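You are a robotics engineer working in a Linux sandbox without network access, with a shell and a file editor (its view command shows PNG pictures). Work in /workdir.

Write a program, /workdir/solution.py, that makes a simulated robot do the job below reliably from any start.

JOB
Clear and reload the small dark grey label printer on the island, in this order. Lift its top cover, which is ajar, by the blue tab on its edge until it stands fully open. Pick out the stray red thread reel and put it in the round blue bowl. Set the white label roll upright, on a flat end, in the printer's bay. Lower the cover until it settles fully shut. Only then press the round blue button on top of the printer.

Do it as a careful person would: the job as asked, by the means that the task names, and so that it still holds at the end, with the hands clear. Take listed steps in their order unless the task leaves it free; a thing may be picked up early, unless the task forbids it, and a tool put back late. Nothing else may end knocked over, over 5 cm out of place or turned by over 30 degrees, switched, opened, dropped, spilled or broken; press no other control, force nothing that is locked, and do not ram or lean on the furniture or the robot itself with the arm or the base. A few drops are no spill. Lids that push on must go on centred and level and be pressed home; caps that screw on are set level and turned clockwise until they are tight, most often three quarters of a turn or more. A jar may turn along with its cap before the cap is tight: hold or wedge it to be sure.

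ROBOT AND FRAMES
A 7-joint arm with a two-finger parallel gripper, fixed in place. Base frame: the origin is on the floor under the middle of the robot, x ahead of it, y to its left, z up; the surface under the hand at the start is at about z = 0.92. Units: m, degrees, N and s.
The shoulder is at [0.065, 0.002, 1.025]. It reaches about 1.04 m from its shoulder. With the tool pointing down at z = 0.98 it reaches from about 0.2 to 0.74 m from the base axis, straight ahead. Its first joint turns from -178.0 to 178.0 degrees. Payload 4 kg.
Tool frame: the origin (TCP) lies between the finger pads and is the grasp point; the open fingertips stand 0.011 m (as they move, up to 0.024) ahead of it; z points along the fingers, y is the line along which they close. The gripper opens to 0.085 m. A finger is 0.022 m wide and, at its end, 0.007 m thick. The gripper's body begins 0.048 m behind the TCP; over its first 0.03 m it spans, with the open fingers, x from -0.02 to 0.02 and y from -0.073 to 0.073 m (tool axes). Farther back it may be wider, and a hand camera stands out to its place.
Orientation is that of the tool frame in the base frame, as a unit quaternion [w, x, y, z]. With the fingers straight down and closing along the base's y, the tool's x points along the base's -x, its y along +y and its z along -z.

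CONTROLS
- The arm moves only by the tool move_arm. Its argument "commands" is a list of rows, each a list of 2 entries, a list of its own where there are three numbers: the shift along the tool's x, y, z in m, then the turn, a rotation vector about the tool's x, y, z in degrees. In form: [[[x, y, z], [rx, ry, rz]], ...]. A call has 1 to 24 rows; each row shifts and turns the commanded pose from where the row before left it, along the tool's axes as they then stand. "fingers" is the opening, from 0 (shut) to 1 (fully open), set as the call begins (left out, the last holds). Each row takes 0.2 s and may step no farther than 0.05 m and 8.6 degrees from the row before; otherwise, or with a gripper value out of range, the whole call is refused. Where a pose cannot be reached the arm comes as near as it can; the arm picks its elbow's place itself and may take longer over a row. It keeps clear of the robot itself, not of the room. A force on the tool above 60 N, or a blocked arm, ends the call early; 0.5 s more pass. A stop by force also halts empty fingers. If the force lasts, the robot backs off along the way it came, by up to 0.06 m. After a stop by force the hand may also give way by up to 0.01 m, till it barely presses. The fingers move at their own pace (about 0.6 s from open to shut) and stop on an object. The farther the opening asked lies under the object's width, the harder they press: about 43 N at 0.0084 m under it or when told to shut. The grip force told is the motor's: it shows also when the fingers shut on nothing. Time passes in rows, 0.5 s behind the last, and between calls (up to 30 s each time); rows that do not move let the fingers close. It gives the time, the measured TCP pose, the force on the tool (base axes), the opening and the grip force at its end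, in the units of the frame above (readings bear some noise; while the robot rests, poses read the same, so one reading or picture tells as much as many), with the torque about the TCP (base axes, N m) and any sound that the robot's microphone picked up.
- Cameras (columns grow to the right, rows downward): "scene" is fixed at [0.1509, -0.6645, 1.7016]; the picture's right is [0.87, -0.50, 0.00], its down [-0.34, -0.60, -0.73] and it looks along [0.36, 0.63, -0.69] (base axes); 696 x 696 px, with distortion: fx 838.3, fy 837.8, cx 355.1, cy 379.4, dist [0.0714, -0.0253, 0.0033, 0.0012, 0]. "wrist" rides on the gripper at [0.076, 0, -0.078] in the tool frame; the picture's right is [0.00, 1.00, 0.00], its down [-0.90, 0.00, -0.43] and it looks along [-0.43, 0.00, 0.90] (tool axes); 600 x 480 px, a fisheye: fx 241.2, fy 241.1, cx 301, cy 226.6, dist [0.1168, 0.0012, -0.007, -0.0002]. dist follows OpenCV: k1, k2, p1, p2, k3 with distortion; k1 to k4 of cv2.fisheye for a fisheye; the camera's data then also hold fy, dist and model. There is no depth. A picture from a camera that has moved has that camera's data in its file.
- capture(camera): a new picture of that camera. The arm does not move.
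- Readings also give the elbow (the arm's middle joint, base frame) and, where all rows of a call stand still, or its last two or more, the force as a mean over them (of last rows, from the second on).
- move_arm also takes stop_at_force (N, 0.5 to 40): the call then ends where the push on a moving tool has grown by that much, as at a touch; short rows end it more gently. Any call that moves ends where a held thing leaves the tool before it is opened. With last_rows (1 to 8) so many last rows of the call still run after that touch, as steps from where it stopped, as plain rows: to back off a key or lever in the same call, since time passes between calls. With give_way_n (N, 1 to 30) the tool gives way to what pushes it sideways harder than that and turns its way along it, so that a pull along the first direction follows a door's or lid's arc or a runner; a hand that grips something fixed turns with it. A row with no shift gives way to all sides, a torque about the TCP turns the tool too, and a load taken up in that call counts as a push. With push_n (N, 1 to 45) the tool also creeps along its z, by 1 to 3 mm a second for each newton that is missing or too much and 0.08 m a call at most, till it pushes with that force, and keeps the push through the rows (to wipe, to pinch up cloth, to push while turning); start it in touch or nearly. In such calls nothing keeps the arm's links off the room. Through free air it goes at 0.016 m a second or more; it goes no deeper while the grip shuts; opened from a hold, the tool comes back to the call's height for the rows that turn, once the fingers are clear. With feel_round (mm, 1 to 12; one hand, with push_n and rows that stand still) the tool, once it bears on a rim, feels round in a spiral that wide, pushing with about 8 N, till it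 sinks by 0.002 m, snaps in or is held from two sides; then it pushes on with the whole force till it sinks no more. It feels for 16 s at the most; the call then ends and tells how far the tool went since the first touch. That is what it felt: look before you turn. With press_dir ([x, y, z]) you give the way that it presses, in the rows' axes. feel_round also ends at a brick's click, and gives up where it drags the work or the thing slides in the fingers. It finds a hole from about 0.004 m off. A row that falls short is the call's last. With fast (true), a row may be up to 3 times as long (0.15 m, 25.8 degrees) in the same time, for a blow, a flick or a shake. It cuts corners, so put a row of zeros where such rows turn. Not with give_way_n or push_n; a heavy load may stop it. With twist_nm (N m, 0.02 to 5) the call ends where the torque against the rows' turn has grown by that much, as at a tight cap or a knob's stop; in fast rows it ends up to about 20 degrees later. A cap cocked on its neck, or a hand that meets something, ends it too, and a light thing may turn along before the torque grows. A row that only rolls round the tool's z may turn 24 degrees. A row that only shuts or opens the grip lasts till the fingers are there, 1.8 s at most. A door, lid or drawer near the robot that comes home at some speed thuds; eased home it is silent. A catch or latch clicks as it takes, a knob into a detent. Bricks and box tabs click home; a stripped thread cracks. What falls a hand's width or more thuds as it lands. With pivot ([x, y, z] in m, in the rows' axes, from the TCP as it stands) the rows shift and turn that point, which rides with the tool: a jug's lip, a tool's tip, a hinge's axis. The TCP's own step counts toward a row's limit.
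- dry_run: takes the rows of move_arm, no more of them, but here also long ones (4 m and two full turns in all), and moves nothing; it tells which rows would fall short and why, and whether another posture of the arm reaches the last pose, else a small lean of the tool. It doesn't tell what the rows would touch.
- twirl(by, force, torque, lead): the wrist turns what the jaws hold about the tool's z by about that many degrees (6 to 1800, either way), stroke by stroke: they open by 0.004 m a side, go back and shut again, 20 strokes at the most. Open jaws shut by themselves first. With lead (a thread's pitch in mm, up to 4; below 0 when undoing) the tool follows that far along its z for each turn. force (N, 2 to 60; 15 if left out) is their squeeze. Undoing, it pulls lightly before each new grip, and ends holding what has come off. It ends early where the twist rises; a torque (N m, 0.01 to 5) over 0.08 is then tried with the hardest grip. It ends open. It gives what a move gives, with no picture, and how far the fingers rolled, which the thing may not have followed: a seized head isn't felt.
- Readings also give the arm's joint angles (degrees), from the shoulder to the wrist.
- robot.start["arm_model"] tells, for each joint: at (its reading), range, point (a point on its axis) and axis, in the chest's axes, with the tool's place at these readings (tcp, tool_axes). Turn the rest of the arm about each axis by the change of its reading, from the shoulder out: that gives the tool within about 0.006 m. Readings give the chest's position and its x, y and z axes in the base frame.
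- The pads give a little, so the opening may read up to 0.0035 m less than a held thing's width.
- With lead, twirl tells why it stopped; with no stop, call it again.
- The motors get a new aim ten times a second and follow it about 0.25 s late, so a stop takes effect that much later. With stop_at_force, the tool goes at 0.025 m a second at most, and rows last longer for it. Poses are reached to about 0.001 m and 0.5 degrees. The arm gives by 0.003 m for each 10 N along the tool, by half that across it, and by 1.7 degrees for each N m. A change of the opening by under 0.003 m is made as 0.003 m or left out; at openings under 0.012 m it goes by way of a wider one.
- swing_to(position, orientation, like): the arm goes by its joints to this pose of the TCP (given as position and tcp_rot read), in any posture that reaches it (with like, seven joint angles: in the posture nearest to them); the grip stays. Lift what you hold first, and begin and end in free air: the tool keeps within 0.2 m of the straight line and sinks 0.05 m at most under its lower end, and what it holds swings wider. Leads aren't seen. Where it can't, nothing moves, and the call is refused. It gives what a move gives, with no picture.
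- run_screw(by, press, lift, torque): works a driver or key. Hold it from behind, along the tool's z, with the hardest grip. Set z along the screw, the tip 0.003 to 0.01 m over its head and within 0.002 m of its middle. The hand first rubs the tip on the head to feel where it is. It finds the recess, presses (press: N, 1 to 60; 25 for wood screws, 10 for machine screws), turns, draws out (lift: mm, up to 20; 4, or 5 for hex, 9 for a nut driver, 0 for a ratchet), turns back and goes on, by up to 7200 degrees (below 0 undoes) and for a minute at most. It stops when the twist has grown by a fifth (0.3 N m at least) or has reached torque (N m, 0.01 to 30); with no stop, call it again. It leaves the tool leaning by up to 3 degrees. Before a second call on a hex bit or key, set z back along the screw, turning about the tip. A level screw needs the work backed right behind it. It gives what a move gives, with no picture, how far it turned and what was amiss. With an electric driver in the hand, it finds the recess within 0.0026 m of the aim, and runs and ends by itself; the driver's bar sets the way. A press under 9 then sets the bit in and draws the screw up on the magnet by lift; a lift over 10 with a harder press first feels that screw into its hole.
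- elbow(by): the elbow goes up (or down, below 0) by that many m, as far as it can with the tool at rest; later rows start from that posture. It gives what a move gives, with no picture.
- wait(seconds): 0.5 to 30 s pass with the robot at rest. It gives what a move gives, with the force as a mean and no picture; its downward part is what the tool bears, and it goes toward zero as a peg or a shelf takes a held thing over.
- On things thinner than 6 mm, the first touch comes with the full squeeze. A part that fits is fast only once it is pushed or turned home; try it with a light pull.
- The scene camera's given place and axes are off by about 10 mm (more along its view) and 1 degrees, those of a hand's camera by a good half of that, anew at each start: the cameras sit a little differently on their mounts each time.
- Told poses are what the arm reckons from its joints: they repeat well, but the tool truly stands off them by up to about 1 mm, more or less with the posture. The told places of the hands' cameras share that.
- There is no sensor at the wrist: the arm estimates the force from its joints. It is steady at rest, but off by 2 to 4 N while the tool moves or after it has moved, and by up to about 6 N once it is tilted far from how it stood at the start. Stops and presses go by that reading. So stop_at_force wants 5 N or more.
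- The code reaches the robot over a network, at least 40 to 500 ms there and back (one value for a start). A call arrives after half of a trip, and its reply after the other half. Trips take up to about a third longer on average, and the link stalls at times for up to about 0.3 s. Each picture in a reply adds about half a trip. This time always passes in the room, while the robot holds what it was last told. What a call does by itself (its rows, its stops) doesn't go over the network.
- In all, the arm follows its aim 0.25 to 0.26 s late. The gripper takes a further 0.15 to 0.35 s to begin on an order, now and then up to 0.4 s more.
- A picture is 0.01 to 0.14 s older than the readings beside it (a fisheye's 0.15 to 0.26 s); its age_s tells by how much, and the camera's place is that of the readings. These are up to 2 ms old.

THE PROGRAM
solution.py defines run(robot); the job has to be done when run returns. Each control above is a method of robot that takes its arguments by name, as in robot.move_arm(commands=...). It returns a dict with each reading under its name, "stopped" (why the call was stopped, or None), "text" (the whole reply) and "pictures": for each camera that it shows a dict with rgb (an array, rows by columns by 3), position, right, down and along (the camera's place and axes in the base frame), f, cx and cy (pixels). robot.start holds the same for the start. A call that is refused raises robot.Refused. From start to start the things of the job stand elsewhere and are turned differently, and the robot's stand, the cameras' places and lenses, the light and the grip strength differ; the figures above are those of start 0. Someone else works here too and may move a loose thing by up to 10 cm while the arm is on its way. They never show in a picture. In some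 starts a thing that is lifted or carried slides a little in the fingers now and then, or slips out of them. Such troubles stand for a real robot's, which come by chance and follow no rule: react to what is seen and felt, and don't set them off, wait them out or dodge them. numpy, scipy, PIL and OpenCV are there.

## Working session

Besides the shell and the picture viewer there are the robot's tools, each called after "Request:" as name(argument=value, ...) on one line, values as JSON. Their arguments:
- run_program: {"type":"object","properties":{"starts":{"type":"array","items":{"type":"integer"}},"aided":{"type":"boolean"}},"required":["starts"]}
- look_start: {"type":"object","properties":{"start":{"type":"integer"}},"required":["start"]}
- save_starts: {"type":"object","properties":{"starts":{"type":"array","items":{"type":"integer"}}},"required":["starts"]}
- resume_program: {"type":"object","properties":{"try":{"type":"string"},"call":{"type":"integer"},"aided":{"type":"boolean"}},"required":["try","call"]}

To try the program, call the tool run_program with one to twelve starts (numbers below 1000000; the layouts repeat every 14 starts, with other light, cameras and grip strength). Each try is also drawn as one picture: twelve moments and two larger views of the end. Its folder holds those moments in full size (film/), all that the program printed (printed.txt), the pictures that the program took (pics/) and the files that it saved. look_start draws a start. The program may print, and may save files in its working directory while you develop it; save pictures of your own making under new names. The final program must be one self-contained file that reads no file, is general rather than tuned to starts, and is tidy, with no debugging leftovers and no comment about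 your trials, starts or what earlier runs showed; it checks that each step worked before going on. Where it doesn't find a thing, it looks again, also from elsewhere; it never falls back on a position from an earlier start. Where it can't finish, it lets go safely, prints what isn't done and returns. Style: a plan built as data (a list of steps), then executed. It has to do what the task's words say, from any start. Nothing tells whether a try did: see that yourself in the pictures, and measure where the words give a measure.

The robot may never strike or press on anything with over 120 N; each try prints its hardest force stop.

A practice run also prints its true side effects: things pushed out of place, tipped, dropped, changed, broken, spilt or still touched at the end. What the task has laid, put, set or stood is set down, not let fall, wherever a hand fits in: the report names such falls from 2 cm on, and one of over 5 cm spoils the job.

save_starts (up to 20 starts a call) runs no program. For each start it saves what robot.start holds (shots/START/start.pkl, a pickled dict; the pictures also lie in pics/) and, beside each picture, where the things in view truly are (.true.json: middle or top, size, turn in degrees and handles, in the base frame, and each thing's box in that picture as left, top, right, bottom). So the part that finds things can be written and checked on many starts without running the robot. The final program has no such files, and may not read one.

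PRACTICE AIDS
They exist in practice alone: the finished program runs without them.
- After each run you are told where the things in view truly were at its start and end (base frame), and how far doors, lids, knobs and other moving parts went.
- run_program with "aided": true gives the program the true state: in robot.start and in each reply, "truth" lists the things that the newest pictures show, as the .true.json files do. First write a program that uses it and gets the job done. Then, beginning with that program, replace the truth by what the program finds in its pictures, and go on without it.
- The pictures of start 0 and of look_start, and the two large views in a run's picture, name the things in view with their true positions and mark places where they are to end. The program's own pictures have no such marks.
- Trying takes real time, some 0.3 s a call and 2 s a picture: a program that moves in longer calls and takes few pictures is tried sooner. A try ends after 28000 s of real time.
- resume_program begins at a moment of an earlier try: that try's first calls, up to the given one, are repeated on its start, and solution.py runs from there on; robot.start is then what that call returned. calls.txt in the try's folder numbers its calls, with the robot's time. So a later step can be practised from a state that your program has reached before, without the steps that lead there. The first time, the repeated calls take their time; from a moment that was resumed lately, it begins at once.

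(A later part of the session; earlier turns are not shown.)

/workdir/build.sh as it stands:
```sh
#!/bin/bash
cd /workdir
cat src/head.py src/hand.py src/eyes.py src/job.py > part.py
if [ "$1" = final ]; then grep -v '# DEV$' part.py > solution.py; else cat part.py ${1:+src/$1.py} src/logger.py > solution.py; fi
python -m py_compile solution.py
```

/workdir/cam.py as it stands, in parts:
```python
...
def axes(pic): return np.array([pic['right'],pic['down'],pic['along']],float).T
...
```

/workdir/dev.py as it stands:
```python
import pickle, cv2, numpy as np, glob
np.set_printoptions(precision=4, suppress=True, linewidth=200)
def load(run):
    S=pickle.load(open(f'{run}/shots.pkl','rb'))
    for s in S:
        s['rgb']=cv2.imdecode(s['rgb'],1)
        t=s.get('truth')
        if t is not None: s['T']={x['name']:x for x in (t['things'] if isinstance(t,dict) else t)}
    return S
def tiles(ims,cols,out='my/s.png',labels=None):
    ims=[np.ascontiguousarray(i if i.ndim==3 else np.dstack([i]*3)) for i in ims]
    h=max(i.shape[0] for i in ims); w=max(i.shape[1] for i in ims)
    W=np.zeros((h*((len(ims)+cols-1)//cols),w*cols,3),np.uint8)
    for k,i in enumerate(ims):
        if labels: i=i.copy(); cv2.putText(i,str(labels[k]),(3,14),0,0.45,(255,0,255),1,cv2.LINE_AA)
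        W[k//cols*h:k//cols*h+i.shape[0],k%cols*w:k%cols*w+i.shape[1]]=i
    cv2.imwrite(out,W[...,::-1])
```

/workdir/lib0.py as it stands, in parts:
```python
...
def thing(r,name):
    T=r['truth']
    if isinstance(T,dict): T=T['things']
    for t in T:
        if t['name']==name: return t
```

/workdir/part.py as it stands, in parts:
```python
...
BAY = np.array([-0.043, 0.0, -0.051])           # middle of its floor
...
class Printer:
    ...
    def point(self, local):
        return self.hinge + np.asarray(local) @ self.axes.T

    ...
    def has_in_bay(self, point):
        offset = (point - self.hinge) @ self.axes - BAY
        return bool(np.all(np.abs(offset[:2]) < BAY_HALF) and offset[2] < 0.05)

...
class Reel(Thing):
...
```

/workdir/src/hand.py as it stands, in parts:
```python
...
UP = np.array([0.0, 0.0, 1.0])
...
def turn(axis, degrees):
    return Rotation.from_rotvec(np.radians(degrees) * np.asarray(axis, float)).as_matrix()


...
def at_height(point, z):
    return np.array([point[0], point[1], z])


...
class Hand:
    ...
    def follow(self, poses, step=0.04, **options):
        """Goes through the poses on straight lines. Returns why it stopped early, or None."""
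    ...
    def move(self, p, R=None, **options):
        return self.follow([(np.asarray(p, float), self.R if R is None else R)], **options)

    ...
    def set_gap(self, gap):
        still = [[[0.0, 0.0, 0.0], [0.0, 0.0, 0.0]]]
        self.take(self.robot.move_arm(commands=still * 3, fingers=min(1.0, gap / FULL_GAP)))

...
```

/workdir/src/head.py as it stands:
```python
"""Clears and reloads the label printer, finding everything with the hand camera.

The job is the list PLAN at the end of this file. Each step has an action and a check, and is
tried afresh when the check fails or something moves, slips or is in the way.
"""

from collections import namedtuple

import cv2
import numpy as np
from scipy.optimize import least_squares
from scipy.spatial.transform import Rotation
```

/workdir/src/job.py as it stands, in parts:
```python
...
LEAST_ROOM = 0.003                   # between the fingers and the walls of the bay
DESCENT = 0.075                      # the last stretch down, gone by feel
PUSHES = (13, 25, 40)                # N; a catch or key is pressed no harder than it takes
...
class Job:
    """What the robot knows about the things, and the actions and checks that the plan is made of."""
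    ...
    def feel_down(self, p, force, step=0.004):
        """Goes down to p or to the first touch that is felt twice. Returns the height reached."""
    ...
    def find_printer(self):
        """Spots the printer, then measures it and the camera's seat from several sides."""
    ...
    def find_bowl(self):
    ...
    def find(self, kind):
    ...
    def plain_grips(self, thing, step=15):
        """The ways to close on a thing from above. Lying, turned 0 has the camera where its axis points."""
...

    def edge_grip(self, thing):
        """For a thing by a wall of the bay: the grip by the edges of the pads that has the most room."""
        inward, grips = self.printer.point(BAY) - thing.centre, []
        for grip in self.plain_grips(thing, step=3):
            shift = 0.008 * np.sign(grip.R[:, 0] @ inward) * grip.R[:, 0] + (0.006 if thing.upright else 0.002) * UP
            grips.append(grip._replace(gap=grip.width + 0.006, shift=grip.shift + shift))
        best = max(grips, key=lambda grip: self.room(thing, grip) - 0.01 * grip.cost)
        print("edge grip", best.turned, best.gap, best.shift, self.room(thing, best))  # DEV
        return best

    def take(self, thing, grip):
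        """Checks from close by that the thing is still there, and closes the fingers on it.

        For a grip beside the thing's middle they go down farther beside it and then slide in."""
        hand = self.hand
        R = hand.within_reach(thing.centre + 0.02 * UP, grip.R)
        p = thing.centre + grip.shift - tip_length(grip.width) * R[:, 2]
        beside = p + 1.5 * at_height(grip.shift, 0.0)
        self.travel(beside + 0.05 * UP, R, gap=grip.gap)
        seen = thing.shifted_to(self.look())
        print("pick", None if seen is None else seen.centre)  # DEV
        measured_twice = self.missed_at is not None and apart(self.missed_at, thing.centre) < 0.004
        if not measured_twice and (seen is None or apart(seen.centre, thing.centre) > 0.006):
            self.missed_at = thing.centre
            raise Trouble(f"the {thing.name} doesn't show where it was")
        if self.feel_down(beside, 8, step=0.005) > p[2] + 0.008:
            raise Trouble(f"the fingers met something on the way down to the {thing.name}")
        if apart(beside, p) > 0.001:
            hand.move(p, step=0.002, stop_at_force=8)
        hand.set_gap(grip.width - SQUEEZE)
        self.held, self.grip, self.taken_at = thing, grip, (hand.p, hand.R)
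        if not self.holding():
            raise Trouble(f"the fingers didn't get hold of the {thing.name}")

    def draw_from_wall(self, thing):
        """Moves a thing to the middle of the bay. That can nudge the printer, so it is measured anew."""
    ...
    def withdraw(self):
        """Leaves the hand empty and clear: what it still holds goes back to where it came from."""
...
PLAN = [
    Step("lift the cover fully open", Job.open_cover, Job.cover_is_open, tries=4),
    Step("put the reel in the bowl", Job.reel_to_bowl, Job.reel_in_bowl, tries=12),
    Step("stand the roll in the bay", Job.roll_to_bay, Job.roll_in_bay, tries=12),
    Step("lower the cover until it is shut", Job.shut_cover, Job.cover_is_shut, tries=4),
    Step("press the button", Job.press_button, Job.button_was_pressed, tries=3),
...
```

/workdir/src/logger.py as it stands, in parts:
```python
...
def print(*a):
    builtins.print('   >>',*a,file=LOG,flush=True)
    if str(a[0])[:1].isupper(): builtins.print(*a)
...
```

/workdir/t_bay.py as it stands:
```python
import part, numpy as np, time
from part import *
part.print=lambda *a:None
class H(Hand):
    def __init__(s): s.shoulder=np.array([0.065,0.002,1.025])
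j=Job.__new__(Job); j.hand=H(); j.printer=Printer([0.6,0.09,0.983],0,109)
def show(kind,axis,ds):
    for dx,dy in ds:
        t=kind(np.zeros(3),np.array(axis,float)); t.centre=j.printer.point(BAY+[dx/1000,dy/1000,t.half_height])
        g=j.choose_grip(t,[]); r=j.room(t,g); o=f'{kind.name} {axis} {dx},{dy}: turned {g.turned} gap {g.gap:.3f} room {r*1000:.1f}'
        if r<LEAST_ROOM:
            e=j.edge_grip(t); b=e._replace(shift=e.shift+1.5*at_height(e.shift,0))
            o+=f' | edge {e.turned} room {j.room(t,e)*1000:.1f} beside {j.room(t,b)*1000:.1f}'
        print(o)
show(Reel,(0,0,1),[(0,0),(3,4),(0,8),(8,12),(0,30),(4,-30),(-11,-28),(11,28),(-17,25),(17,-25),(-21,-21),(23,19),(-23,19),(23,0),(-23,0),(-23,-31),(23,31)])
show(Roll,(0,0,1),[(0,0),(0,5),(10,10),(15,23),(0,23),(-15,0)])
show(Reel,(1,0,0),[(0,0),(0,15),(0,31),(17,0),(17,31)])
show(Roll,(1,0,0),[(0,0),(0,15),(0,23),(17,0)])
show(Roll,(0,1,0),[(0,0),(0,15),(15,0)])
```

```bash
cd /workdir && python - <<'E'
p='src/job.py'; s=open(p).read()
a=s.index("    def edge_grip"); b=s.index("    def take(")
s=s[:a]+'''    def edge_grip(self, thing):
        """For a thing by a wall of the bay: a shallow grip, if need be leaning and by the edges of the pads."""
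        inward, grips = self.printer.point(BAY) - thing.centre, []
        higher = (0.007 if thing.upright else 0.002) * UP
        for plain, aside, lean, forward in product(self.plain_grips(thing, step=5), (0.0, 0.004, 0.008),
                                                   (0, 12, 24), (0, 6, 12)):
            out = np.sign(plain.R[:, 0] @ inward) * plain.R[:, 0]
            R = turn(self.printer.axes[:, 1], -forward) @ turn(np.cross(UP, out), lean) @ plain.R
            grip = plain._replace(R=R, gap=plain.width + 0.007, shift=plain.shift + aside * out + higher)
            room = min(self.room(thing, grip) + 0.003,    # sliding in, the fingers may brush a wall
                       self.room(thing, grip._replace(shift=grip.shift + SLIDE * aside * out)))
            grips.append((room - 0.01 * grip.cost - 0.00005 * (lean + forward), grip))
        best = max(grips, key=lambda scored: scored[0])[1]
        print("edge grip", best.turned, best.R[:, 2], best.shift, self.room(thing, best))  # DEV
        return best

'''+s[b:]
s=s.replace("p + 1.5 * at_height(grip.shift, 0.0)","p + SLIDE * at_height(grip.shift, 0.0)")
s=s.replace("DESCENT = 0.075 ","SLIDE = 1.0                          # how much farther aside the fingers go down for a grip by their edges\nDESCENT = 0.075 ")
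open(p,'w').write(s)
p='src/head.py'; s=open(p).read(); s=s.replace("from collections import namedtuple\n","from collections import namedtuple\nfrom itertools import product\n"); open(p,'w').write(s)
p='t_bay.py'; s=open(p).read(); s=s.replace("1.5*at_height","SLIDE*at_height").replace("edge {e.turned} room","edge {e.turned} z {np.round(e.R[:2,2],2)} a {np.hypot(*e.shift[:2]):.3f} room"); open(p,'w').write(s)
E
./build.sh; time python t_bay.py
```

```text
reel (0, 0, 1) 0,0: turned 0 gap 0.048 room 7.0
reel (0, 0, 1) 3,4: turned 0 gap 0.040 room 7.0
reel (0, 0, 1) 0,8: turned 0 gap 0.040 room 3.0 | edge 25 z [0.21 0.  ] a 0.004 room 7.2 beside 8.9
reel (0, 0, 1) 8,12: turned 0 gap 0.040 room -1.0 | edge 330 z [0. 0.] a 0.008 room 5.5 beside 9.3
reel (0, 0, 1) 0,30: turned 90 gap 0.040 room -9.3 | edge 90 z [0.1 0. ] a 0.000 room 3.0 beside 3.0
reel (0, 0, 1) 4,-30: turned 90 gap 0.040 room -13.1 | edge 85 z [0.21 0.  ] a 0.004 room 3.3 beside 3.6
reel (0, 0, 1) -11,-28: turned 60 gap 0.040 room -6.9 | edge 305 z [0.1 0. ] a 0.008 room -1.8 beside 2.8
reel (0, 0, 1) 11,28: turned 45 gap 0.040 room -14.6 | edge 120 z [0.21 0.  ] a 0.008 room 1.1 beside 4.5
reel (0, 0, 1) -17,25: turned 45 gap 0.040 room -9.0 | edge 45 z [0. 0.] a 0.008 room -1.6 beside 4.1
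reel (0, 0, 1) 17,-25: turned 30 gap 0.040 room -13.0 | edge 45 z [ 0.29 -0.29] a 0.008 room 0.6 beside 6.2
reel (0, 0, 1) -21,-21: turned 30 gap 0.040 room -8.9 | edge 325 z [0. 0.] a 0.008 room -1.2 beside 3.4
reel (0, 0, 1) 23,19: turned 0 gap 0.040 room -8.0 | edge 150 z [0.45 0.2 ] a 0.008 room 0.6 beside 4.7
reel (0, 0, 1) -23,19: turned 0 gap 0.040 room -8.0 | edge 30 z [0. 0.] a 0.008 room -0.9 beside 3.2
reel (0, 0, 1) 23,0: turned 0 gap 0.048 room 3.2
reel (0, 0, 1) -23,0: turned 0 gap 0.048 room 1.7 | edge 0 z [0. 0.] a 0.008 room 11.0 beside 13.5
reel (0, 0, 1) -23,-31: turned 45 gap 0.040 room -15.0 | edge 315 z [0. 0.] a 0.008 room -7.6 beside -1.9
reel (0, 0, 1) 23,31: turned 30 gap 0.040 room -18.9 | edge 135 z [0.29 0.29] a 0.008 room -5.4 beside 0.2
roll (0, 0, 1) 0,0: turned 0 gap 0.056 room 3.0 | edge 30 z [0.1 0. ] a 0.000 room 7.3 beside 7.3
roll (0, 0, 1) 0,5: turned 30 gap 0.056 room -0.7 | edge 25 z [0.1 0. ] a 0.004 room 2.9 beside 4.6
roll (0, 0, 1) 10,10: turned 0 gap 0.056 room -7.0 | edge 330 z [0.1 0. ] a 0.008 room 1.3 beside 4.8
roll (0, 0, 1) 15,23: turned 30 gap 0.056 room -17.9 | edge 135 z [0.29 0.29] a 0.008 room -3.1 beside 0.8
roll (0, 0, 1) 0,23: turned 45 gap 0.056 room -12.6 | edge 55 z [0.21 0.  ] a 0.004 room -3.1 beside -1.9
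roll (0, 0, 1) -15,0: turned 0 gap 0.056 room 3.0 | edge 0 z [0. 0.] a 0.000 room 5.5 beside 5.5
reel (1, 0, 0) 0,0: turned 180 gap 0.048 room 4.0
reel (1, 0, 0) 0,15: turned 180 gap 0.040 room -4.0 | edge 180 z [0. 0.] a 0.000 room -1.5 beside -1.5
reel (1, 0, 0) 0,31: turned 270 gap 0.052 room -15.9 | edge 270 z [0.1 0. ] a 0.000 room -7.1 beside -7.1
reel (1, 0, 0) 17,0: turned 180 gap 0.048 room 2.3 | edge 180 z [0. 0.] a 0.004 room 4.0 beside 4.0
reel (1, 0, 0) 17,31: turned 180 gap 0.040 room -20.0 | edge 0 z [0.31 0.  ] a 0.004 room -17.5 beside -17.5
roll (1, 0, 0) 0,0: turned 180 gap 0.056 room 3.0 | edge 180 z [0. 0.] a 0.000 room 5.5 beside 5.5
roll (1, 0, 0) 0,15: turned 180 gap 0.056 room -12.0 | edge 270 z [0.1 0. ] a 0.000 room -4.5 beside -4.5
roll (1, 0, 0) 0,23: turned 270 gap 0.052 room -13.3 | edge 270 z [0.1 0. ] a 0.000 room -4.5 beside -4.5
roll (1, 0, 0) 17,0: turned 180 gap 0.056 room 3.0 | edge 180 z [0. 0.] a 0.004 room 5.5 beside 5.5
roll (0, 1, 0) 0,0: turned 270 gap 0.052 room 5.0
roll (0, 1, 0) 0,15: turned 270 gap 0.052 room -10.0 | edge 0 z [0.1 0. ] a 0.000 room -6.3 beside -6.3
roll (0, 1, 0) 15,0: turned 270 gap 0.052 room 5.0
real	0m6.597s
user	0m6.179s
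sys	0m0.060s
```

```bash
cd /workdir && sed -i 's/^SLIDE = 1.0 /SLIDE = 1.5 /' src/job.py && cat > src/corner.py <<'E'


# dev harness: put the reel by the walls several times first
_r2b=Job.reel_to_bowl
TARGETS=[(-11,-27),(17,-24),(-17,24),(11,27),(22,19),(-22,-19),(0,29),(-21,-29),(21,29),(-6,29),(6,-29),(-21,19)]
def corner_then(self):
    hand=self.hand
    if not hasattr(self,'todo'):
        k=int(round(self.printer.hinge[1]*20-0.8)); self.todo=TARGETS[4*k:4*k+4]; self.placed=False
        self.find_bowl(); self.last_seen[Reel]=self.printer.point(BAY)
    while self.todo:
        if self.printer is None: self.find_printer()
        pr=self.printer
        reel,views=self.find(Reel); off=((reel.centre-pr.hinge)@pr.axes-BAY)*1000
        print('Reel at',np.round(off[:2],1),reel.upright,'printer',np.round(pr.hinge[:2],4),round(pr.yaw,1))
        if not pr.has_in_bay(reel.centre): break
        if self.placed or np.hypot(*off[:2])>8:
            if self.placed: self.todo.pop(0)
            self.placed=False
            self.draw_from_wall(reel); self.withdraw(); continue
        dx,dy=self.todo[0]; target=Reel(pr.point(BAY+[dx/1000,dy/1000,0.02])); g=self.edge_grip(target); d=target.centre-reel.centre; d[2]=0
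        print('Wanted',dx,dy)
        global SLIDE
        keep,SLIDE=SLIDE,0.0
        try: self.take(reel,g)
        finally: SLIDE=keep
        goal,R=hand.p+d,hand.R
        hand.follow([(hand.p+0.004*UP,R),(goal+0.004*UP,R)],step=0.004); self.feel_down(goal-0.005*UP,6,step=0.002)
        self.held=None; hand.set_gap(g.width+0.005); hand.move(hand.p+1.5*at_height(g.shift,0)+0.001*UP,step=0.003); hand.move(hand.p+0.06*UP,step=0.01)
        self.placed=True; self.last_seen[Reel]=target.centre; self.printer=None; self.withdraw()
    if self.printer is None: self.find_printer()
    _r2b(self)
PLAN[1]=PLAN[1]._replace(act=corner_then)
E
./build.sh corner; python t_bay.py | head -17 | cut -d'|' -f2 | tr '\n' ';'
```

```text
reel (0, 0, 1) 0,0: turned 0 gap 0.048 room 7.0;reel (0, 0, 1) 3,4: turned 0 gap 0.040 room 7.0; edge 20 z [0.1 0. ] a 0.004 room 6.4 beside 8.4; edge 325 z [0.17 0.12] a 0.004 room 6.3 beside 8.7; edge 80 z [0.21 0.  ] a 0.008 room 1.5 beside 3.2; edge 85 z [0.21 0.  ] a 0.004 room 3.3 beside 3.4; edge 305 z [0.1 0. ] a 0.008 room -1.8 beside 2.6; edge 115 z [0.21 0.  ] a 0.008 room -0.2 beside 3.3; edge 45 z [0. 0.] a 0.008 room -1.6 beside 1.7; edge 45 z [ 0.29 -0.29] a 0.008 room 0.6 beside 5.6; edge 325 z [0. 0.] a 0.008 room -1.2 beside 5.7; edge 150 z [0.45 0.2 ] a 0.008 room 0.6 beside 6.1; edge 30 z [0. 0.] a 0.008 room -0.9 beside 5.2;reel (0, 0, 1) 23,0: turned 0 gap 0.048 room 3.2; edge 0 z [0. 0.] a 0.008 room 11.0 beside 13.5; edge 315 z [0. 0.] a 0.008 room -7.6 beside 0.9; edge 135 z [0.29 0.29] a 0.008 room -5.4 beside 3.1;
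```

Request:
run_program(starts=[62,63,64])

```text
start 62: the program ran to its end; ended at 640 s after 407 calls; force stops 1, the hardest at 61 N; side effects: none; picture: runs/015_start62/film.png
truly, at the start (base frame, m): printer lid middle [0.562, 0.14, 1.001], turned to 25.0 degrees (shut 0.0, open 110.0); red thread reel middle [0.557, 0.14, 0.952], turned 0.0 degrees; dessert coupe middle [0.499, -0.326, 0.948], turned 90.0 degrees; label roll middle [0.25, -0.097, 0.94], turned 75.0 degrees; printer roll bay top [0.557, 0.14, 0.932], turned -90.0 degrees; print button middle [0.494, 0.11, 0.984], slid to -0.0 (shut 0.0, open 0.003); label printer middle [0.49, 0.14, 0.95], turned -90.0 degrees; ejector knob middle [0.55, -0.006, 0.978], turned to 0.0 degrees (shut 0.0, open 360.0); battery charger middle [0.55, 0.37, 0.94], turned -90.0 degrees; label printer cord middle [0.661, 0.235, 0.928]; label printer plug middle [0.728, 0.27, 0.99], turned -90.0 degrees; new water filter middle [0.77, 0.14, 1.005], turned 0.0 degrees; ice maker module middle [0.55, -0.12, 0.945], turned 90.0 degrees; new water filter middle [0.77, 0.07, 1.005], turned 0.0 degrees; right module screw middle [0.58, -0.172, 0.977], turned to -0.0 degrees (shut 0.0, open 1080.0)
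truly, at the end (base frame, m): printer lid middle [0.623, 0.142, 1.022], turned to 110.0 degrees (shut 0.0, open 110.0); red thread reel middle [0.563, 0.136, 0.952], turned 0.0 degrees; dessert coupe middle [0.499, -0.326, 0.948], turned 90.0 degrees; label roll middle [0.25, -0.097, 0.94], turned 75.0 degrees; printer roll bay top [0.565, 0.14, 0.932], turned -88.0 degrees; print button middle [0.503, 0.109, 0.984], slid to -0.0 (shut 0.0, open 0.003); new water filter middle [0.769, 0.14, 1.005], turned 0.0 degrees; new water filter middle [0.77, 0.07, 1.005], turned 0.0 degrees; new water filter middle [0.77, 0.0, 1.005], turned 0.0 degrees; steel polish cap middle [0.77, -0.1, 1.142], turned -90.0 degrees; label printer plug middle [0.728, 0.27, 0.99], turned -90.0 degrees; ejector knob middle [0.55, -0.006, 0.978], turned to 0.0 degrees (shut 0.0, open 360.0); label printer middle [0.498, 0.139, 0.95], turned -88.0 degrees; label printer cord middle [0.663, 0.238, 0.928]; steel polish middle [0.77, -0.1, 1.02], turned -90.0 degrees; battery charger plug middle [0.728, 0.375, 0.99], turned -90.0 degrees
truly, parts that move: printer lid turns from 0 (shut) to 110 (open) degrees: 25 at the start, 25 to 110 on the way, 110 at the end; print button slides from 0 (shut) to 3 (open) mm: -0 at the start, -0 to -0 on the way, -0 at the end; ejector knob turns from 0 (shut) to 360 (open) degrees: 0 at the start, 0 to 0 on the way, 0 at the end; right module screw turns from 0 (shut) to 1080 (open) degrees: -0 at the start, -0 to -0 on the way, -0 at the end; module cover turns from 0 (shut) to 120 (open) degrees: -0 at the start, -0 to -0 on the way, -0 at the end; left module screw turns from 0 (shut) to 1080 (open) degrees: -0 at the start, -0 to -0 on the way, -0 at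 the end
Reel at [-0.8  0.2] True printer [0.5995 0.1397] -0.3
Wanted 21 29
Trying to put the reel in the bowl: stopped in row 6: the arm was blocked (hand on something outside); the commanded pose is now the measured one.
Reel at [15. 31.] True printer [0.6049 0.1347] -3.6
Trying to put the reel in the bowl: stopped in row 6: the force on the tool passed its limit at 61 N (the readings are from after the stop); the commanded pose is now the measured one.
Reel at [0.5 1. ] True printer [0.601  0.1347] -3.7
Wanted -6 29
Trying to put the reel in the bowl: stopped in row 6: the arm was blocked (hand on something outside); the commanded pose is now the measured one.
Reel at [-6.9 28.9] True printer [0.6048 0.1345] -3.2
Trying to put the reel in the bowl: the fingers met something on the way down to the reel.
Reel at [-4.5 29.2] True printer [0.6048 0.1345] -3.2
Trying to put the reel in the bowl: the pictures of the printer don't agree.
Trying to put the reel in the bowl: the pictures of the printer don't agree.
Trying to put the reel in the bowl: the pictures of the printer don't agree.
Trying to put the reel in the bowl: the pictures of the printer don't agree.
Trying to put the reel in the bowl: the pictures of the printer don't agree.
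Trying to put the reel in the bowl: the pictures of the printer don't agree.
Trying to put the reel in the bowl: the pictures of the printer don't agree.
Trying to put the reel in the bowl: the pictures of the printer don't agree.
Not done: put the reel in the bowl; stand the roll in the bay; lower the cover until it is shut; press the button.

start 63: the program ran to its end; ended at 489 s after 293 calls; force stops 0; side effects: none; picture: runs/015_start63/film.png
truly, at the start (base frame, m): printer lid middle [0.562, 0.09, 1.001], turned to 25.0 degrees (shut 0.0, open 110.0); red thread reel middle [0.557, 0.09, 0.952], turned 0.0 degrees; dessert coupe middle [0.399, -0.334, 0.948], turned -1.0 degrees; label roll middle [0.236, -0.125, 0.94], turned 152.0 degrees; printer roll bay top [0.557, 0.09, 0.932], turned -90.0 degrees; print button middle [0.494, 0.06, 0.984], slid to -0.0 (shut 0.0, open 0.003); label printer middle [0.49, 0.09, 0.95], turned -90.0 degrees; ejector knob middle [0.55, -0.056, 0.978], turned to 0.0 degrees (shut 0.0, open 360.0); battery charger middle [0.55, 0.32, 0.94], turned -90.0 degrees; spare battery middle [0.465, 0.45, 0.941], turned 0.0 degrees; label printer cord middle [0.661, 0.185, 0.928]; label printer plug middle [0.728, 0.22, 0.99], turned -90.0 degrees; top island storage drawer middle [0.391, 0.138, 0.735], slid to 0.0 (shut 0.0, open 0.455)
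truly, at the end (base frame, m): printer lid middle [0.616, 0.09, 1.022], turned to 109.8 degrees (shut 0.0, open 110.0); red thread reel middle [0.579, 0.108, 0.952], turned 0.0 degrees; dessert coupe middle [0.399, -0.334, 0.948], turned -1.0 degrees; label roll middle [0.236, -0.125, 0.94], turned 152.0 degrees; printer roll bay top [0.559, 0.09, 0.932], turned -90.0 degrees; print button middle [0.495, 0.06, 0.984], slid to -0.0 (shut 0.0, open 0.003); new water filter middle [0.77, 0.09, 1.005], turned 0.0 degrees; new water filter middle [0.77, 0.02, 1.005], turned 0.0 degrees; new water filter middle [0.77, -0.05, 1.005], turned 0.0 degrees; steel polish cap middle [0.77, -0.15, 1.142], turned -90.0 degrees; ejector knob middle [0.55, -0.056, 0.978], turned to 0.0 degrees (shut 0.0, open 360.0); label printer plug middle [0.728, 0.22, 0.99], turned -90.0 degrees; label printer middle [0.492, 0.09, 0.95], turned -90.0 degrees; label printer cord middle [0.661, 0.185, 0.928]; steel polish middle [0.77, -0.15, 1.02], turned -90.0 degrees; battery charger plug middle [0.728, 0.325, 0.99], turned -90.0 degrees
truly, parts that move: printer lid turns from 0 (shut) to 110 (open) degrees: 25 at the start, 25 to 110 on the way, 109.8 at the end; print button slides from 0 (shut) to 3 (open) mm: -0 at the start, -0 to -0 on the way, -0 at the end; ejector knob turns from 0 (shut) to 360 (open) degrees: 0 at the start, 0 to 0 on the way, 0 at the end; top island storage drawer slides from 0 (shut) to 455 (open) mm: 0 at the start, 0 to 0 on the way, 0 at the end; right module screw turns from 0 (shut) to 1080 (open) degrees: -0 at the start, -0 to -0 on the way, -0 at the end; module cover turns from 0 (shut) to 120 (open) degrees: -0 at the start, -0 to -0 on the way, -0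 at the end; left module screw turns from 0 (shut) to 1080 (open) degrees: -0 at the start, -0 to -0 on the way, -0 at the end
Reel at [-0.2  0. ] True printer [0.6005 0.09  ] -0.2
Wanted 22 19
Trying to put the reel in the bowl: the pictures of the printer don't agree.
Trying to put the reel in the bowl: the pictures of the printer don't agree.
Trying to put the reel in the bowl: the pictures of the printer don't agree.
Trying to put the reel in the bowl: the pictures of the printer don't agree.
Trying to put the reel in the bowl: the pictures of the printer don't agree.
Trying to put the reel in the bowl: the pictures of the printer don't agree.
Trying to put the reel in the bowl: the pictures of the printer don't agree.
Trying to put the reel in the bowl: the pictures of the printer don't agree.
Trying to put the reel in the bowl: the pictures of the printer don't agree.
Trying to put the reel in the bowl: the pictures of the printer don't agree.
Trying to put the reel in the bowl: the pictures of the printer don't agree.
Trying to put the reel in the bowl: the pictures of the printer don't agree.
Not done: put the reel in the bowl; stand the roll in the bay; lower the cover until it is shut; press the button.

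start 64: the program ran to its end; ended at 469 s after 310 calls; force stops 0; side effects: none; picture: runs/015_start64/film.png
truly, at the start (base frame, m): printer lid middle [0.612, 0.04, 1.001], turned to 25.0 degrees (shut 0.0, open 110.0); red thread reel middle [0.607, 0.04, 0.952], turned 0.0 degrees; dessert coupe middle [0.6, -0.42, 0.948], turned 0.0 degrees; label roll middle [0.494, -0.305, 0.94], turned -163.0 degrees; printer roll bay top [0.607, 0.04, 0.932], turned -90.0 degrees; print button middle [0.544, 0.01, 0.984], slid to -0.0 (shut 0.0, open 0.003); label printer middle [0.54, 0.04, 0.95], turned -90.0 degrees; ejector knob middle [0.6, -0.106, 0.978], turned to 0.0 degrees (shut 0.0, open 360.0); ice maker module middle [0.6, -0.22, 0.945], turned 90.0 degrees; right module screw middle [0.63, -0.272, 0.977], turned to -0.0 degrees (shut 0.0, open 1080.0); module cover middle [0.604, -0.305, 0.972], turned to -0.0 degrees (shut 0.0, open 120.0); left module screw middle [0.63, -0.338, 0.977], turned to -0.0 degrees (shut 0.0, open 1080.0); battery charger middle [0.6, 0.27, 0.94], turned -90.0 degrees
truly, at the end (base frame, m): printer lid middle [0.663, 0.04, 1.022], turned to 108.9 degrees (shut 0.0, open 110.0); red thread reel middle [0.596, 0.013, 0.952], turned 0.0 degrees; dessert coupe middle [0.6, -0.42, 0.948], turned 0.0 degrees; label roll middle [0.494, -0.305, 0.94], turned -163.0 degrees; printer roll bay top [0.607, 0.04, 0.932], turned -90.0 degrees; print button middle [0.544, 0.01, 0.984], slid to -0.0 (shut 0.0, open 0.003); new water filter middle [0.82, 0.04, 1.005], turned 0.0 degrees; new water filter middle [0.82, -0.03, 1.005], turned 0.0 degrees; ejector knob middle [0.6, -0.106, 0.978], turned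 to 0.0 degrees (shut 0.0, open 360.0); new water filter middle [0.82, -0.1, 1.005], turned 0.0 degrees; label printer plug middle [0.778, 0.17, 0.99], turned -90.0 degrees; steel polish cap middle [0.82, -0.2, 1.142], turned -90.0 degrees; label printer middle [0.54, 0.04, 0.95], turned -90.0 degrees; label printer cord middle [0.711, 0.135, 0.928]; steel polish middle [0.82, -0.2, 1.02], turned -90.0 degrees; battery charger plug middle [0.778, 0.275, 0.99], turned -90.0 degrees
truly, parts that move: printer lid turns from 0 (shut) to 110 (open) degrees: 25 at the start, 25 to 110 on the way, 108.9 at the end; print button slides from 0 (shut) to 3 (open) mm: -0 at the start, -0 to -0 on the way, -0 at the end; ejector knob turns from 0 (shut) to 360 (open) degrees: 0 at the start, 0 to 0 on the way, 0 at the end; right module screw turns from 0 (shut) to 1080 (open) degrees: -0 at the start, -0 to -0 on the way, -0 at the end; module cover turns from 0 (shut) to 120 (open) degrees: -0 at the start, -0 to -0 on the way, -0 at the end; left module screw turns from 0 (shut) to 1080 (open) degrees: -0 at the start, -0 to -0 on the way, -0 at the end
Reel at [-1.  -0.2] True printer [0.6496 0.0402] -0.5
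Wanted -11 -27
Trying to put the reel in the bowl: the pictures of the printer don't agree.
Trying to put the reel in the bowl: the pictures of the printer don't agree.
Trying to put the reel in the bowl: the pictures of the printer don't agree.
Trying to put the reel in the bowl: the pictures of the printer don't agree.
Trying to put the reel in the bowl: the pictures of the printer don't agree.
Trying to put the reel in the bowl: the pictures of the printer don't agree.
Trying to put the reel in the bowl: the pictures of the printer don't agree.
Trying to put the reel in the bowl: the pictures of the printer don't agree.
Trying to put the reel in the bowl: the pictures of the printer don't agree.
Trying to put the reel in the bowl: the pictures of the printer don't agree.
Trying to put the reel in the bowl: the pictures of the printer don't agree.
Trying to put the reel in the bowl: the pictures of the printer don't agree.
Not done: put the reel in the bowl; stand the roll in the bay; lower the cover until it is shut; press the button.
```

```bash
cd /workdir && grep -h ">> fit" runs/015_start6[234]/log.txt | awk '!(NR%3-1)' | cut -c1-150; grep -v costs runs/015_start62/log.txt | sed -E 's/ q \[[^]]*\]//; s/corner_then>//' | sed -n '36,150p' | cut -c1-190 | grep -v -E 'find_bowl|measure>travel|capture|find_printer' | head -70
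```

```text
   >> fit [0.5995 0.1397 0.9829] -0.2786247183594273 24.988357317057144 8 0.3637526243680985 [-0.0031  0.0069  0.0034 -0.003   0.0082 -0.0047]
   >> fit [0.608  0.1416 0.9828] 1.2724417615416879 110.67051534913338 7 5.430692454020706 [-0.0013  0.0097  0.0035  0.0111  0.0013 -0.0063]
   >> fit [0.6077 0.1417 0.9829] 1.388744653580431 110.80149351476628 7 5.413198674319497 [-0.0013  0.0092  0.0034  0.0096  0.0012 -0.0069]
   >> fit [0.6005 0.09   0.9827] -0.17770420328907668 25.071794226136905 8 0.3708836052196151 [ 0.0039 -0.0003  0.0061 -0.0007  0.012  -0.0041]
   >> fit [0.6022 0.0897 0.983 ] -0.532634746615469 110.22692164193231 7 5.270260612075106 [ 0.0046  0.0029  0.0059  0.0149  0.0086 -0.0058]
   >> fit [0.6023 0.0897 0.983 ] -0.635518099771693 110.56224880737904 7 5.255507576927404 [ 0.0052  0.0022  0.0058  0.0118  0.006  -0.0039]
   >> fit [0.6023 0.0897 0.9831] -0.585195331028614 110.39569325280114 7 5.211872956446717 [ 0.0051  0.0024  0.0058  0.0128  0.0068 -0.004 ]
   >> fit [0.6022 0.0897 0.9831] -0.6035376398809664 110.44570128735015 7 5.26699620778225 [ 0.0048  0.0024  0.0057  0.0121  0.0074 -0.0045]
   >> fit [0.6491 0.0409 0.9827] -0.3262564037459262 109.73295907072442 7 3.3112917865928204 [ 0.0059  0.0069 -0.0019  0.0117  0.0021  0.0003]
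   >> fit [0.6493 0.0406 0.9826] -0.3149481475522891 109.54215780052887 7 4.228692466600529 [ 0.0056  0.0077 -0.0017  0.0152  0.0033 -0.0015]
   >> fit [0.6487 0.0409 0.9828] -0.25251567985454265 110.04616916047242 7 3.0413877609339734 [ 0.0058  0.0066 -0.0025  0.01    0.0016  0.0001]
   >> fit [0.6493 0.0404 0.9826] -0.44249065891310335 109.38057433623352 7 4.253922772850434 [ 0.0052  0.0082 -0.0015  0.016   0.0038  0.0012]
   >> measure reel [0.5557 0.1401 0.9558] [0. 0. 1.] 2 0.00030242913036086376
   >> Reel at [-0.8  0.2] True printer [0.5995 0.1397] -0.3
   >> edge grip 135 [ 0.289   0.2862 -0.9135] [-0.0057 -0.0056  0.007 ] -0.0034131912431769745
   >> Wanted 21 29
#45 take>travel>fly 7 f=0.41 t 74.2 [0.5433, 0.1271, 1.06] F [0.6, 0.6, 1.5] gap 0.0348 0.1 
#46 take>travel>fly 2 t 75.4 [0.543, 0.1288, 1.0305] F [0.6, -0.3, 1.8] gap 0.0348 0.0 
   >> pick [0.556  0.1402 0.9519]
#49 take>feel_down>move 10 s=8.00 t 80.0 [0.5455, 0.1267, 0.9832] F [3.4, 0.2, 6.8] gap 0.0345 0.0 
#50 take>set_gap 3 f=0.19 t 82.0 [0.543, 0.1275, 0.9816] F [0.6, 0.6, 3.6] gap 0.0272 34.4 
#51 corner_then 12 t 85.4 [0.5655, 0.1563, 0.9846] F [-1.5, -1.5, 1.1] gap 0.0272 34.9 
#52 feel_down>move 5 s=6.00 t 87.3 [0.5654, 0.1563, 0.9814] F [0.7, 0.3, 2.1] gap 0.0272 35.0 stopped in row 5: the force on the tool changed by as much a
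#53 set_gap 3 f=0.39 t 89.6 [0.5649, 0.1563, 0.9813] F [0.8, 1.8, 1.7] gap 0.0335 0.1 
#54 move 5 t 92.2 [0.5564, 0.149, 0.9814] F [1.7, 0.2, 1.7] gap 0.0335 0.1 
#55 move 7 t 94.3 [0.5567, 0.1489, 1.042] F [1.7, -0.2, 0.5] gap 0.0335 0.0 
#56 withdraw>move 3 t 95.7 [0.548, 0.1392, 1.0692] F [0.1, 1.7, -0.4] gap 0.0335 0.1 
#57 withdraw>fly 4 t 97.3 [0.5477, 0.1406, 1.1403] F [1.2, -0.3, 0.1] gap 0.0335 0.0 
   >> Trying to put the reel in the bowl: stopped in row 6: the arm was blocked (hand on something outside); the commanded pose is now the measured one.
#73 withdraw>move 3 t 123.4 [0.7314, 0.107, 1.1014] F [2.2, 0.9, -0.1] gap 0.0853 0.1 stops so far: 1
#74 withdraw>fly 2 t 124.6 [0.7314, 0.107, 1.14] F [1.0, 0.4, 0.0] gap 0.0853 0.1 stops so far: 1
   >> measure reel [0.5789 0.1674 0.9551] [0. 0. 1.] 2 0.0006735770129835222
   >> Reel at [15. 31.] True printer [0.6049 0.1347] -3.6
   >> edge grip 125 [ 0.254   0.3177 -0.9135] [-0.005  -0.0062  0.007 ] -0.0017347221299737203
#82 draw_from_wall>take>travel>fly 12 f=0.41 t 139.8 [0.5609, 0.1433, 1.0609] F [1.5, 1.3, 2.0] gap 0.0348 0.0 stops so far: 1
#83 draw_from_wall>take>travel>fly 2 t 141.1 [0.5603, 0.1444, 1.0305] F [1.3, 0.1, 1.6] gap 0.0348 0.2 stops so far: 1
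   >> pick [0.5791 0.1677 0.9521]
#86 draw_from_wall>take>feel_down>move 10 s=8.00 t 145.9 [0.5603, 0.1445, 0.9809] F [-0.1, -1.2, 0.9] gap 0.0348 0.1 stops so far: 1
#87 draw_from_wall>take>move 6 s=8.00 t 147.8 [0.5676, 0.1543, 0.9817] F [-3.7, -1.7, 0.4] gap 0.0348 0.0 stops so far: 1
#88 draw_from_wall>take>set_gap 3 f=0.19 t 149.7 [0.5677, 0.1541, 0.9822] F [-0.9, -1.6, 2.2] gap 0.0267 35.8 stops so far: 1
#89 draw_from_wall 11 t 152.7 [0.5513, 0.124, 0.9854] F [1.7, 0.9, 1.9] gap 0.0267 35.3 stops so far: 1
#90 draw_from_wall>feel_down>move 5 s=6.00 t 154.5 [0.5509, 0.1231, 0.9822] F [0.5, 0.6, 2.0] gap 0.0267 35.4 stops so far: 1 | stopped in row 5: the force on the tool changed by as much a
#91 draw_from_wall>let_go>set_gap 3 f=0.45 t 156.3 [0.5513, 0.1235, 0.9826] F [2.2, -0.4, 2.2] gap 0.0385 0.1 stops so far: 1
#92 draw_from_wall>let_go>fly 5 t 158.1 [0.5505, 0.1242, 1.0272] F [0.8, 0.2, -1.0] gap 0.0385 0.0 stops so far: 1
#93 withdraw>move 4 t 159.7 [0.5432, 0.1141, 1.0545] F [0.4, 0.8, 0.3] gap 0.0385 0.0 stops so far: 1
#94 withdraw>fly 5 t 161.5 [0.5428, 0.1139, 1.1407] F [-0.7, 0.6, -1.0] gap 0.0385 0.1 stops so far: 1
   >> Trying to put the reel in the bowl: stopped in row 6: the force on the tool passed its limit at 61 N (the readings are from after the stop); the commanded pose is now the measured one.
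#110 withdraw>move 3 t 187.7 [0.728, 0.1075, 1.1001] F [1.1, 0.1, -1.1] gap 0.0853 0.1 stops so far: 2, the hardest at 61 N
#111 withdraw>fly 2 t 188.9 [0.7276, 0.1075, 1.1409] F [1.2, 0.2, 0.6] gap 0.0853 0.0 stops so far: 2, the hardest at 61 N
   >> measure reel [0.5586 0.1384 0.9552] [0. 0. 1.] 2 0.00032494633142492906
   >> Reel at [0.5 1. ] True printer [0.601  0.1347] -3.7
   >> edge grip 70 [ 0.  0. -1.] [ 0.0022 -0.0077  0.007 ] 0.0017417025885695173
   >> Wanted -6 29
#119 take>travel>fly 3 f=0.41 t 202.8 [0.5602, 0.1312, 1.0596] F [0.6, 0.7, 1.3] gap 0.0348 0.0 stops so far: 2, the hardest at 61 N
#120 take>travel>fly 2 t 204.0 [0.5608, 0.13, 1.0325] F [2.3, 1.0, 1.0] gap 0.0348 0.1 stops so far: 2, the hardest at 61 N
   >> pick [0.5587 0.1381 0.9521]
#123 take>feel_down>move 10 s=8.00 t 208.7 [0.5611, 0.131, 0.9898] F [1.9, 2.5, 1.4] gap 0.0348 0.0 stops so far: 2, the hardest at 61 N | stopped in row 10: the force on the tool changed by
#124 take>set_gap 3 f=0.19 t 210.5 [0.5609, 0.1311, 0.9903] F [0.7, 2.7, 1.8] gap 0.0272 37.1 stops so far: 2, the hardest at 61 N
#125 corner_then 10 t 213.3 [0.5568, 0.1592, 0.9935] F [1.5, 0.5, 0.2] gap 0.0272 36.9 stops so far: 2, the hardest at 61 N
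#126 feel_down>move 5 s=6.00 t 215.1 [0.557, 0.1592, 0.9899] F [0.1, 1.4, 2.4] gap 0.0272 37.1 stops so far: 2, the hardest at 61 N | stopped in row 5: the force on the tool changed by as mu
#127 set_gap 3 f=0.39 t 217.0 [0.5571, 0.1592, 0.9899] F [0.6, 1.7, 2.0] gap 0.0328 0.1 stops so far: 2, the hardest at 61 N
#128 move 5 t 218.7 [0.5604, 0.1478, 0.9911] F [1.3, 1.8, -0.2] gap 0.0328 0.1 stops so far: 2, the hardest at 61 N
#129 move 6 t 220.7 [0.5598, 0.1477, 1.051] F [1.1, -0.8, -2.0] gap 0.0328 0.0 stops so far: 2, the hardest at 61 N
#130 withdraw>move 4 t 222.4 [0.5596, 0.1478, 1.0811] F [-0.4, 0.4, -2.7] gap 0.0328 0.0 stops so far: 2, the hardest at 61 N
#131 withdraw>fly 3 t 223.8 [0.5594, 0.1479, 1.1395] F [2.1, 0.5, -0.4] gap 0.0328 0.0 stops so far: 2, the hardest at 61 N
   >> Trying to put the reel in the bowl: stopped in row 6: the arm was blocked (hand on something outside); the commanded pose is now the measured one.
#147 withdraw>move 3 t 248.3 [0.7327, 0.1081, 1.1004] F [1.4, -0.2, -0.4] gap 0.0853 0.0 stops so far: 3, the hardest at 61 N
#148 withdraw>fly 2 t 249.5 [0.7326, 0.1087, 1.1403] F [1.4, 1.0, -2.1] gap 0.0853 0.0 stops so far: 3, the hardest at 61 N
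   >> measure reel [0.5565 0.1661 0.9547] [0. 0. 1.] 2 0.0006349782557435253
   >> Reel at [-6.9 28.9] True printer [0.6048 0.1345] -3.2
   >> edge grip 65 [ 0.  0. -1.] [ 0.003  -0.0074  0.007 ] 0.0019241025087026534
#156 draw_from_wall>take>travel>fly 3 f=0.41 t 263.2 [0.5639, 0.1476, 1.0594] F [1.6, 1.1, 0.8] gap 0.0348 0.0 stops so far: 3, the hardest at 61 N
#157 draw_from_wall>take>travel>fly 2 t 264.6 [0.5641, 0.1475, 1.0328] F [0.9, 0.3, -0.5] gap 0.0348 0.0 stops so far: 3, the hardest at 61 N
   >> pick [0.5564 0.1656 0.952 ]
#160 draw_from_wall>take>feel_down>move 10 s=8.00 t 269.4 [0.5635, 0.1474, 0.9911] F [0.8, 1.4, 1.1] gap 0.0348 0.0 stops so far: 3, the hardest at 61 N | stopped in row 10: the force on the
```

```bash
cd /workdir && python - <<'E'
from dev import *
S=load('runs/015_start64')
ks=[k for k,s in enumerate(S) if 'find_printer' in s['tag']][5:11]
print(ks)
tiles([S[k]['rgb'][20:420,60:540] for k in ks],3,labels=[f"{k} {S[k]['tag'][-30:]}" for k in ks])
E
```

```text
[12, 13, 14, 15, 16, 17]
```

View /workdir/my/s.png

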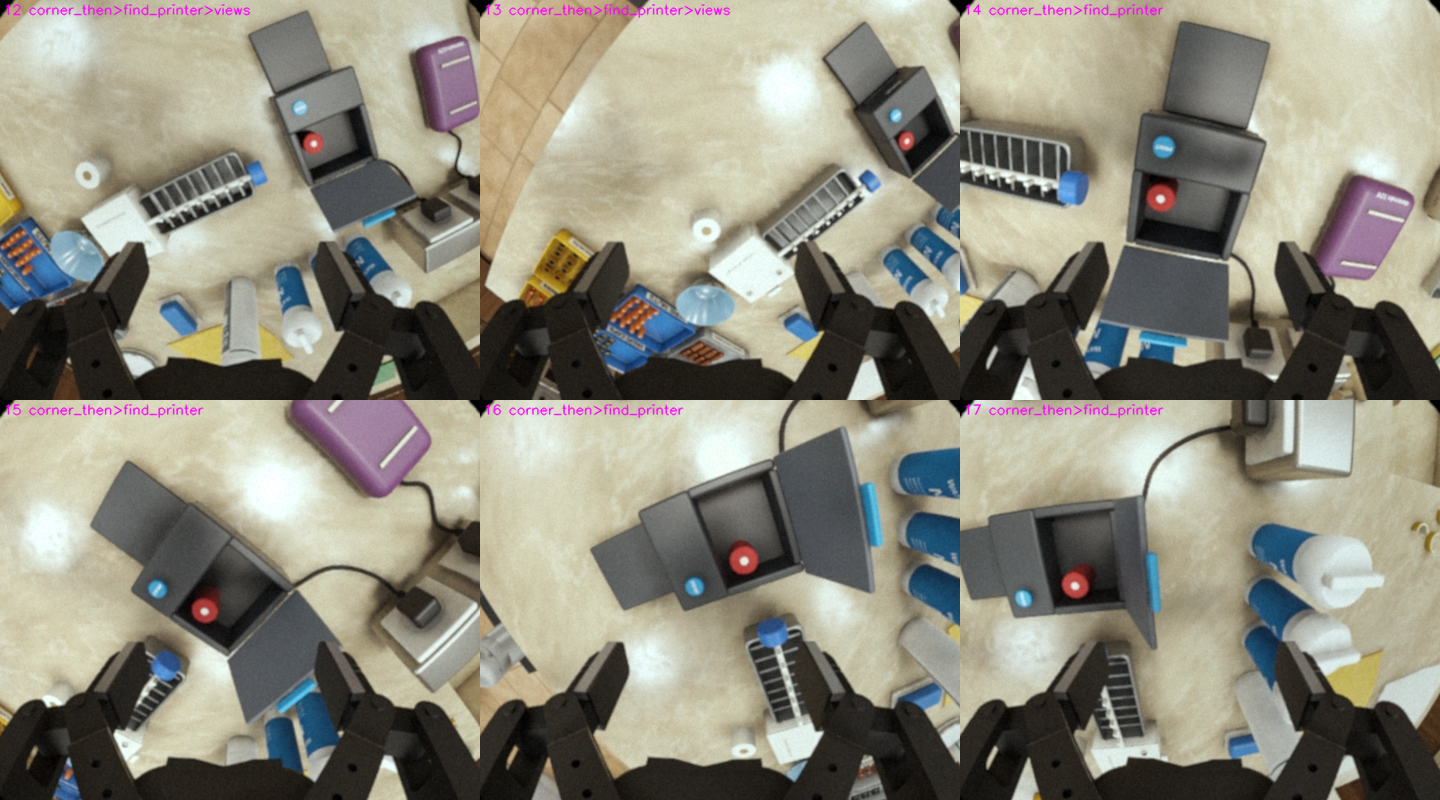

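```bash
cd /workdir && grep -v costs runs/015_start62/log.txt | sed -E 's/ q \[[^]]*\]//; s/corner_then>//' | awk '/^#57 /,/^#81 /' | cut -c1-150; grep -v costs runs/015_start62/log.txt | sed -E 's/ q \[[^]]*\]//; s/corner_then>//; s/stops so far: [0-9]*, the hardest at 61 N//' | awk '/^#160 /,/^#182 /' | cut -c1-170;  python - <<'E'
from dev import *
S=load('runs/015_start62')
ks=[k for k,s in enumerate(S) if 57<s['n']<73]
print(ks)
tiles([S[k]['rgb'][20:420,60:540] for k in ks],3,labels=[f"{k} {S[k]['tag'][-30:]}" for k in ks])
E
```

```text
#57 withdraw>fly 4 t 97.3 [0.5477, 0.1406, 1.1403] F [1.2, -0.3, 0.1] gap 0.0335 0.0 
#58 find_printer>views>travel>fly 20 f=1.00 t 102.1 [0.5318, 0.2139, 1.2] F [0.2, 0.2, -0.2] gap 0.0853 0.0 
#60 capture[13] find_printer>views
#61 find_printer>travel>fly 4 f=1.00 t 105.6 [0.5302, 0.1391, 1.083] F [1.4, 1.3, -0.2] gap 0.0853 0.0 
#63 capture[14] find_printer
#64 find_printer>travel>fly 8 f=1.00 t 109.8 [0.5574, 0.1686, 1.083] F [1.1, 0.9, 0.3] gap 0.0853 0.0 
#66 capture[15] find_printer
#67 find_printer>travel>fly 8 f=1.00 t 114.0 [0.5178, 0.1098, 1.0832] F [0.7, 1.1, 0.5] gap 0.0853 0.1 
#69 capture[16] find_printer
#70 find_printer>travel>rise>fly 3 t 117.3 [0.5176, 0.1099, 1.1396] F [0.4, 1.0, -0.8] gap 0.0848 0.0 
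#71 find_printer>travel>fly 7 f=1.00 t 119.5 [0.7299, 0.1053, 1.1392] F [-0.4, 0.6, -0.5] gap 0.0848 0.1 
#72 find_printer>travel>fly 6 t 122.0 [0.7399, 0.1067, 1.0712] F [-1.3, -0.5, -1.1] gap 0.0853 0.2 stops so far: 1 | stopped in row 6: the arm was blo
   >> Trying to put the reel in the bowl: stopped in row 6: the arm was blocked (hand on something outside); the commanded pose is now the measured on
#73 withdraw>move 3 t 123.4 [0.7314, 0.107, 1.1014] F [2.2, 0.9, -0.1] gap 0.0853 0.1 stops so far: 1
#74 withdraw>fly 2 t 124.6 [0.7314, 0.107, 1.14] F [1.0, 0.4, 0.0] gap 0.0853 0.1 stops so far: 1
#75 find>measure>travel>fly 13 f=1.00 t 128.0 [0.5779, 0.1687, 1.1401] F [2.0, 1.4, -0.7] gap 0.0853 0.0 stops so far: 1
#76 find>measure>travel>fly 1 t 129.1 [0.5772, 0.1687, 1.1194] F [0.9, 1.6, -1.1] gap 0.0853 0.0 stops so far: 1
#78 capture[17] find>measure
#79 find>measure>travel>fly 13 f=1.00 t 134.3 [0.5773, 0.1692, 1.119] F [1.8, 1.9, -0.2] gap 0.0848 0.1 stops so far: 1
#81 capture[18] find>measure
#160 draw_from_wall>take>feel_down>move 10 s=8.00 t 269.4 [0.5635, 0.1474, 0.9911] F [0.8, 1.4, 1.1] gap 0.0348 0.0  | stopped in row 10: the force on the tool changed by
   >> Trying to put the reel in the bowl: the fingers met something on the way down to the reel.
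#161 withdraw>move 3 t 270.8 [0.5638, 0.1469, 1.021] F [1.0, 2.8, 1.1] gap 0.0348 0.1 
#162 withdraw>fly 6 t 272.9 [0.5643, 0.1468, 1.1406] F [-0.3, 0.6, -1.4] gap 0.0348 0.1 
#163 find>measure>travel>fly 11 f=1.00 t 275.9 [0.5562, 0.1664, 1.1191] F [1.6, 0.9, -0.1] gap 0.0853 0.1 
#165 capture[34] find>measure
#166 find>measure>travel>fly 13 f=1.00 t 281.3 [0.5562, 0.1664, 1.1205] F [1.3, 1.6, -1.3] gap 0.0853 0.0 
#168 capture[35] find>measure
   >> measure reel [0.5589 0.1663 0.9549] [0. 0. 1.] 2 0.0006486674923768939
   >> Reel at [-4.5 29.2] True printer [0.6048 0.1345] -3.2
   >> edge grip 75 [ 0.  0. -1.] [ 0.0016 -0.0078  0.007 ] 0.0022937576481486463
#169 draw_from_wall>take>travel>fly 2 f=0.41 t 285.4 [0.5632, 0.1463, 1.0602] F [1.5, 0.6, 0.2] gap 0.0355 0.1 
#170 draw_from_wall>take>travel>fly 2 t 286.6 [0.5625, 0.1469, 1.0328] F [1.9, 0.3, -0.2] gap 0.0355 0.2 
#172 capture[36] draw_from_wall>take
   >> pick [0.5587 0.1657 0.952 ]
#173 draw_from_wall>take>feel_down>move 10 s=8.00 t 291.2 [0.5621, 0.1471, 0.9838] F [-1.1, 0.6, 4.0] gap 0.0352 0.0 
#174 draw_from_wall>take>move 6 s=8.00 t 293.2 [0.5606, 0.1586, 0.9818] F [1.3, 1.3, 0.0] gap 0.0355 0.0 
#175 draw_from_wall>take>set_gap 3 f=0.19 t 295.0 [0.5607, 0.1584, 0.982] F [1.4, 1.8, 0.0] gap 0.0272 36.9 
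#176 draw_from_wall 10 t 297.8 [0.5636, 0.129, 0.9864] F [0.1, 2.9, 0.1] gap 0.0272 36.7 
#177 draw_from_wall>feel_down>move 5 s=6.00 t 299.6 [0.5633, 0.1294, 0.9822] F [0.5, 2.1, 1.2] gap 0.0272 36.8  | stopped in row 5: the force on the tool changed by as mu
#178 draw_from_wall>let_go>set_gap 3 f=0.45 t 301.4 [0.563, 0.1295, 0.9823] F [-1.1, 2.8, 0.5] gap 0.0375 0.0 
#179 draw_from_wall>let_go>fly 5 t 303.2 [0.5641, 0.1291, 1.0282] F [0.4, 1.4, -2.0] gap 0.038 0.0 
#180 withdraw>move 3 t 304.7 [0.5637, 0.1291, 1.0578] F [0.8, 0.9, -1.0] gap 0.038 0.1 
#181 withdraw>fly 5 t 306.4 [0.5632, 0.1287, 1.1393] F [0.5, 1.3, -1.4] gap 0.038 0.0 
#182 find_printer>views>travel>fly 12 f=1.00 t 310.5 [0.5329, 0.2144, 1.2006] F [1.5, 0.9, -0.1] gap 0.0848 0.1 
[13, 14, 15, 16]
```

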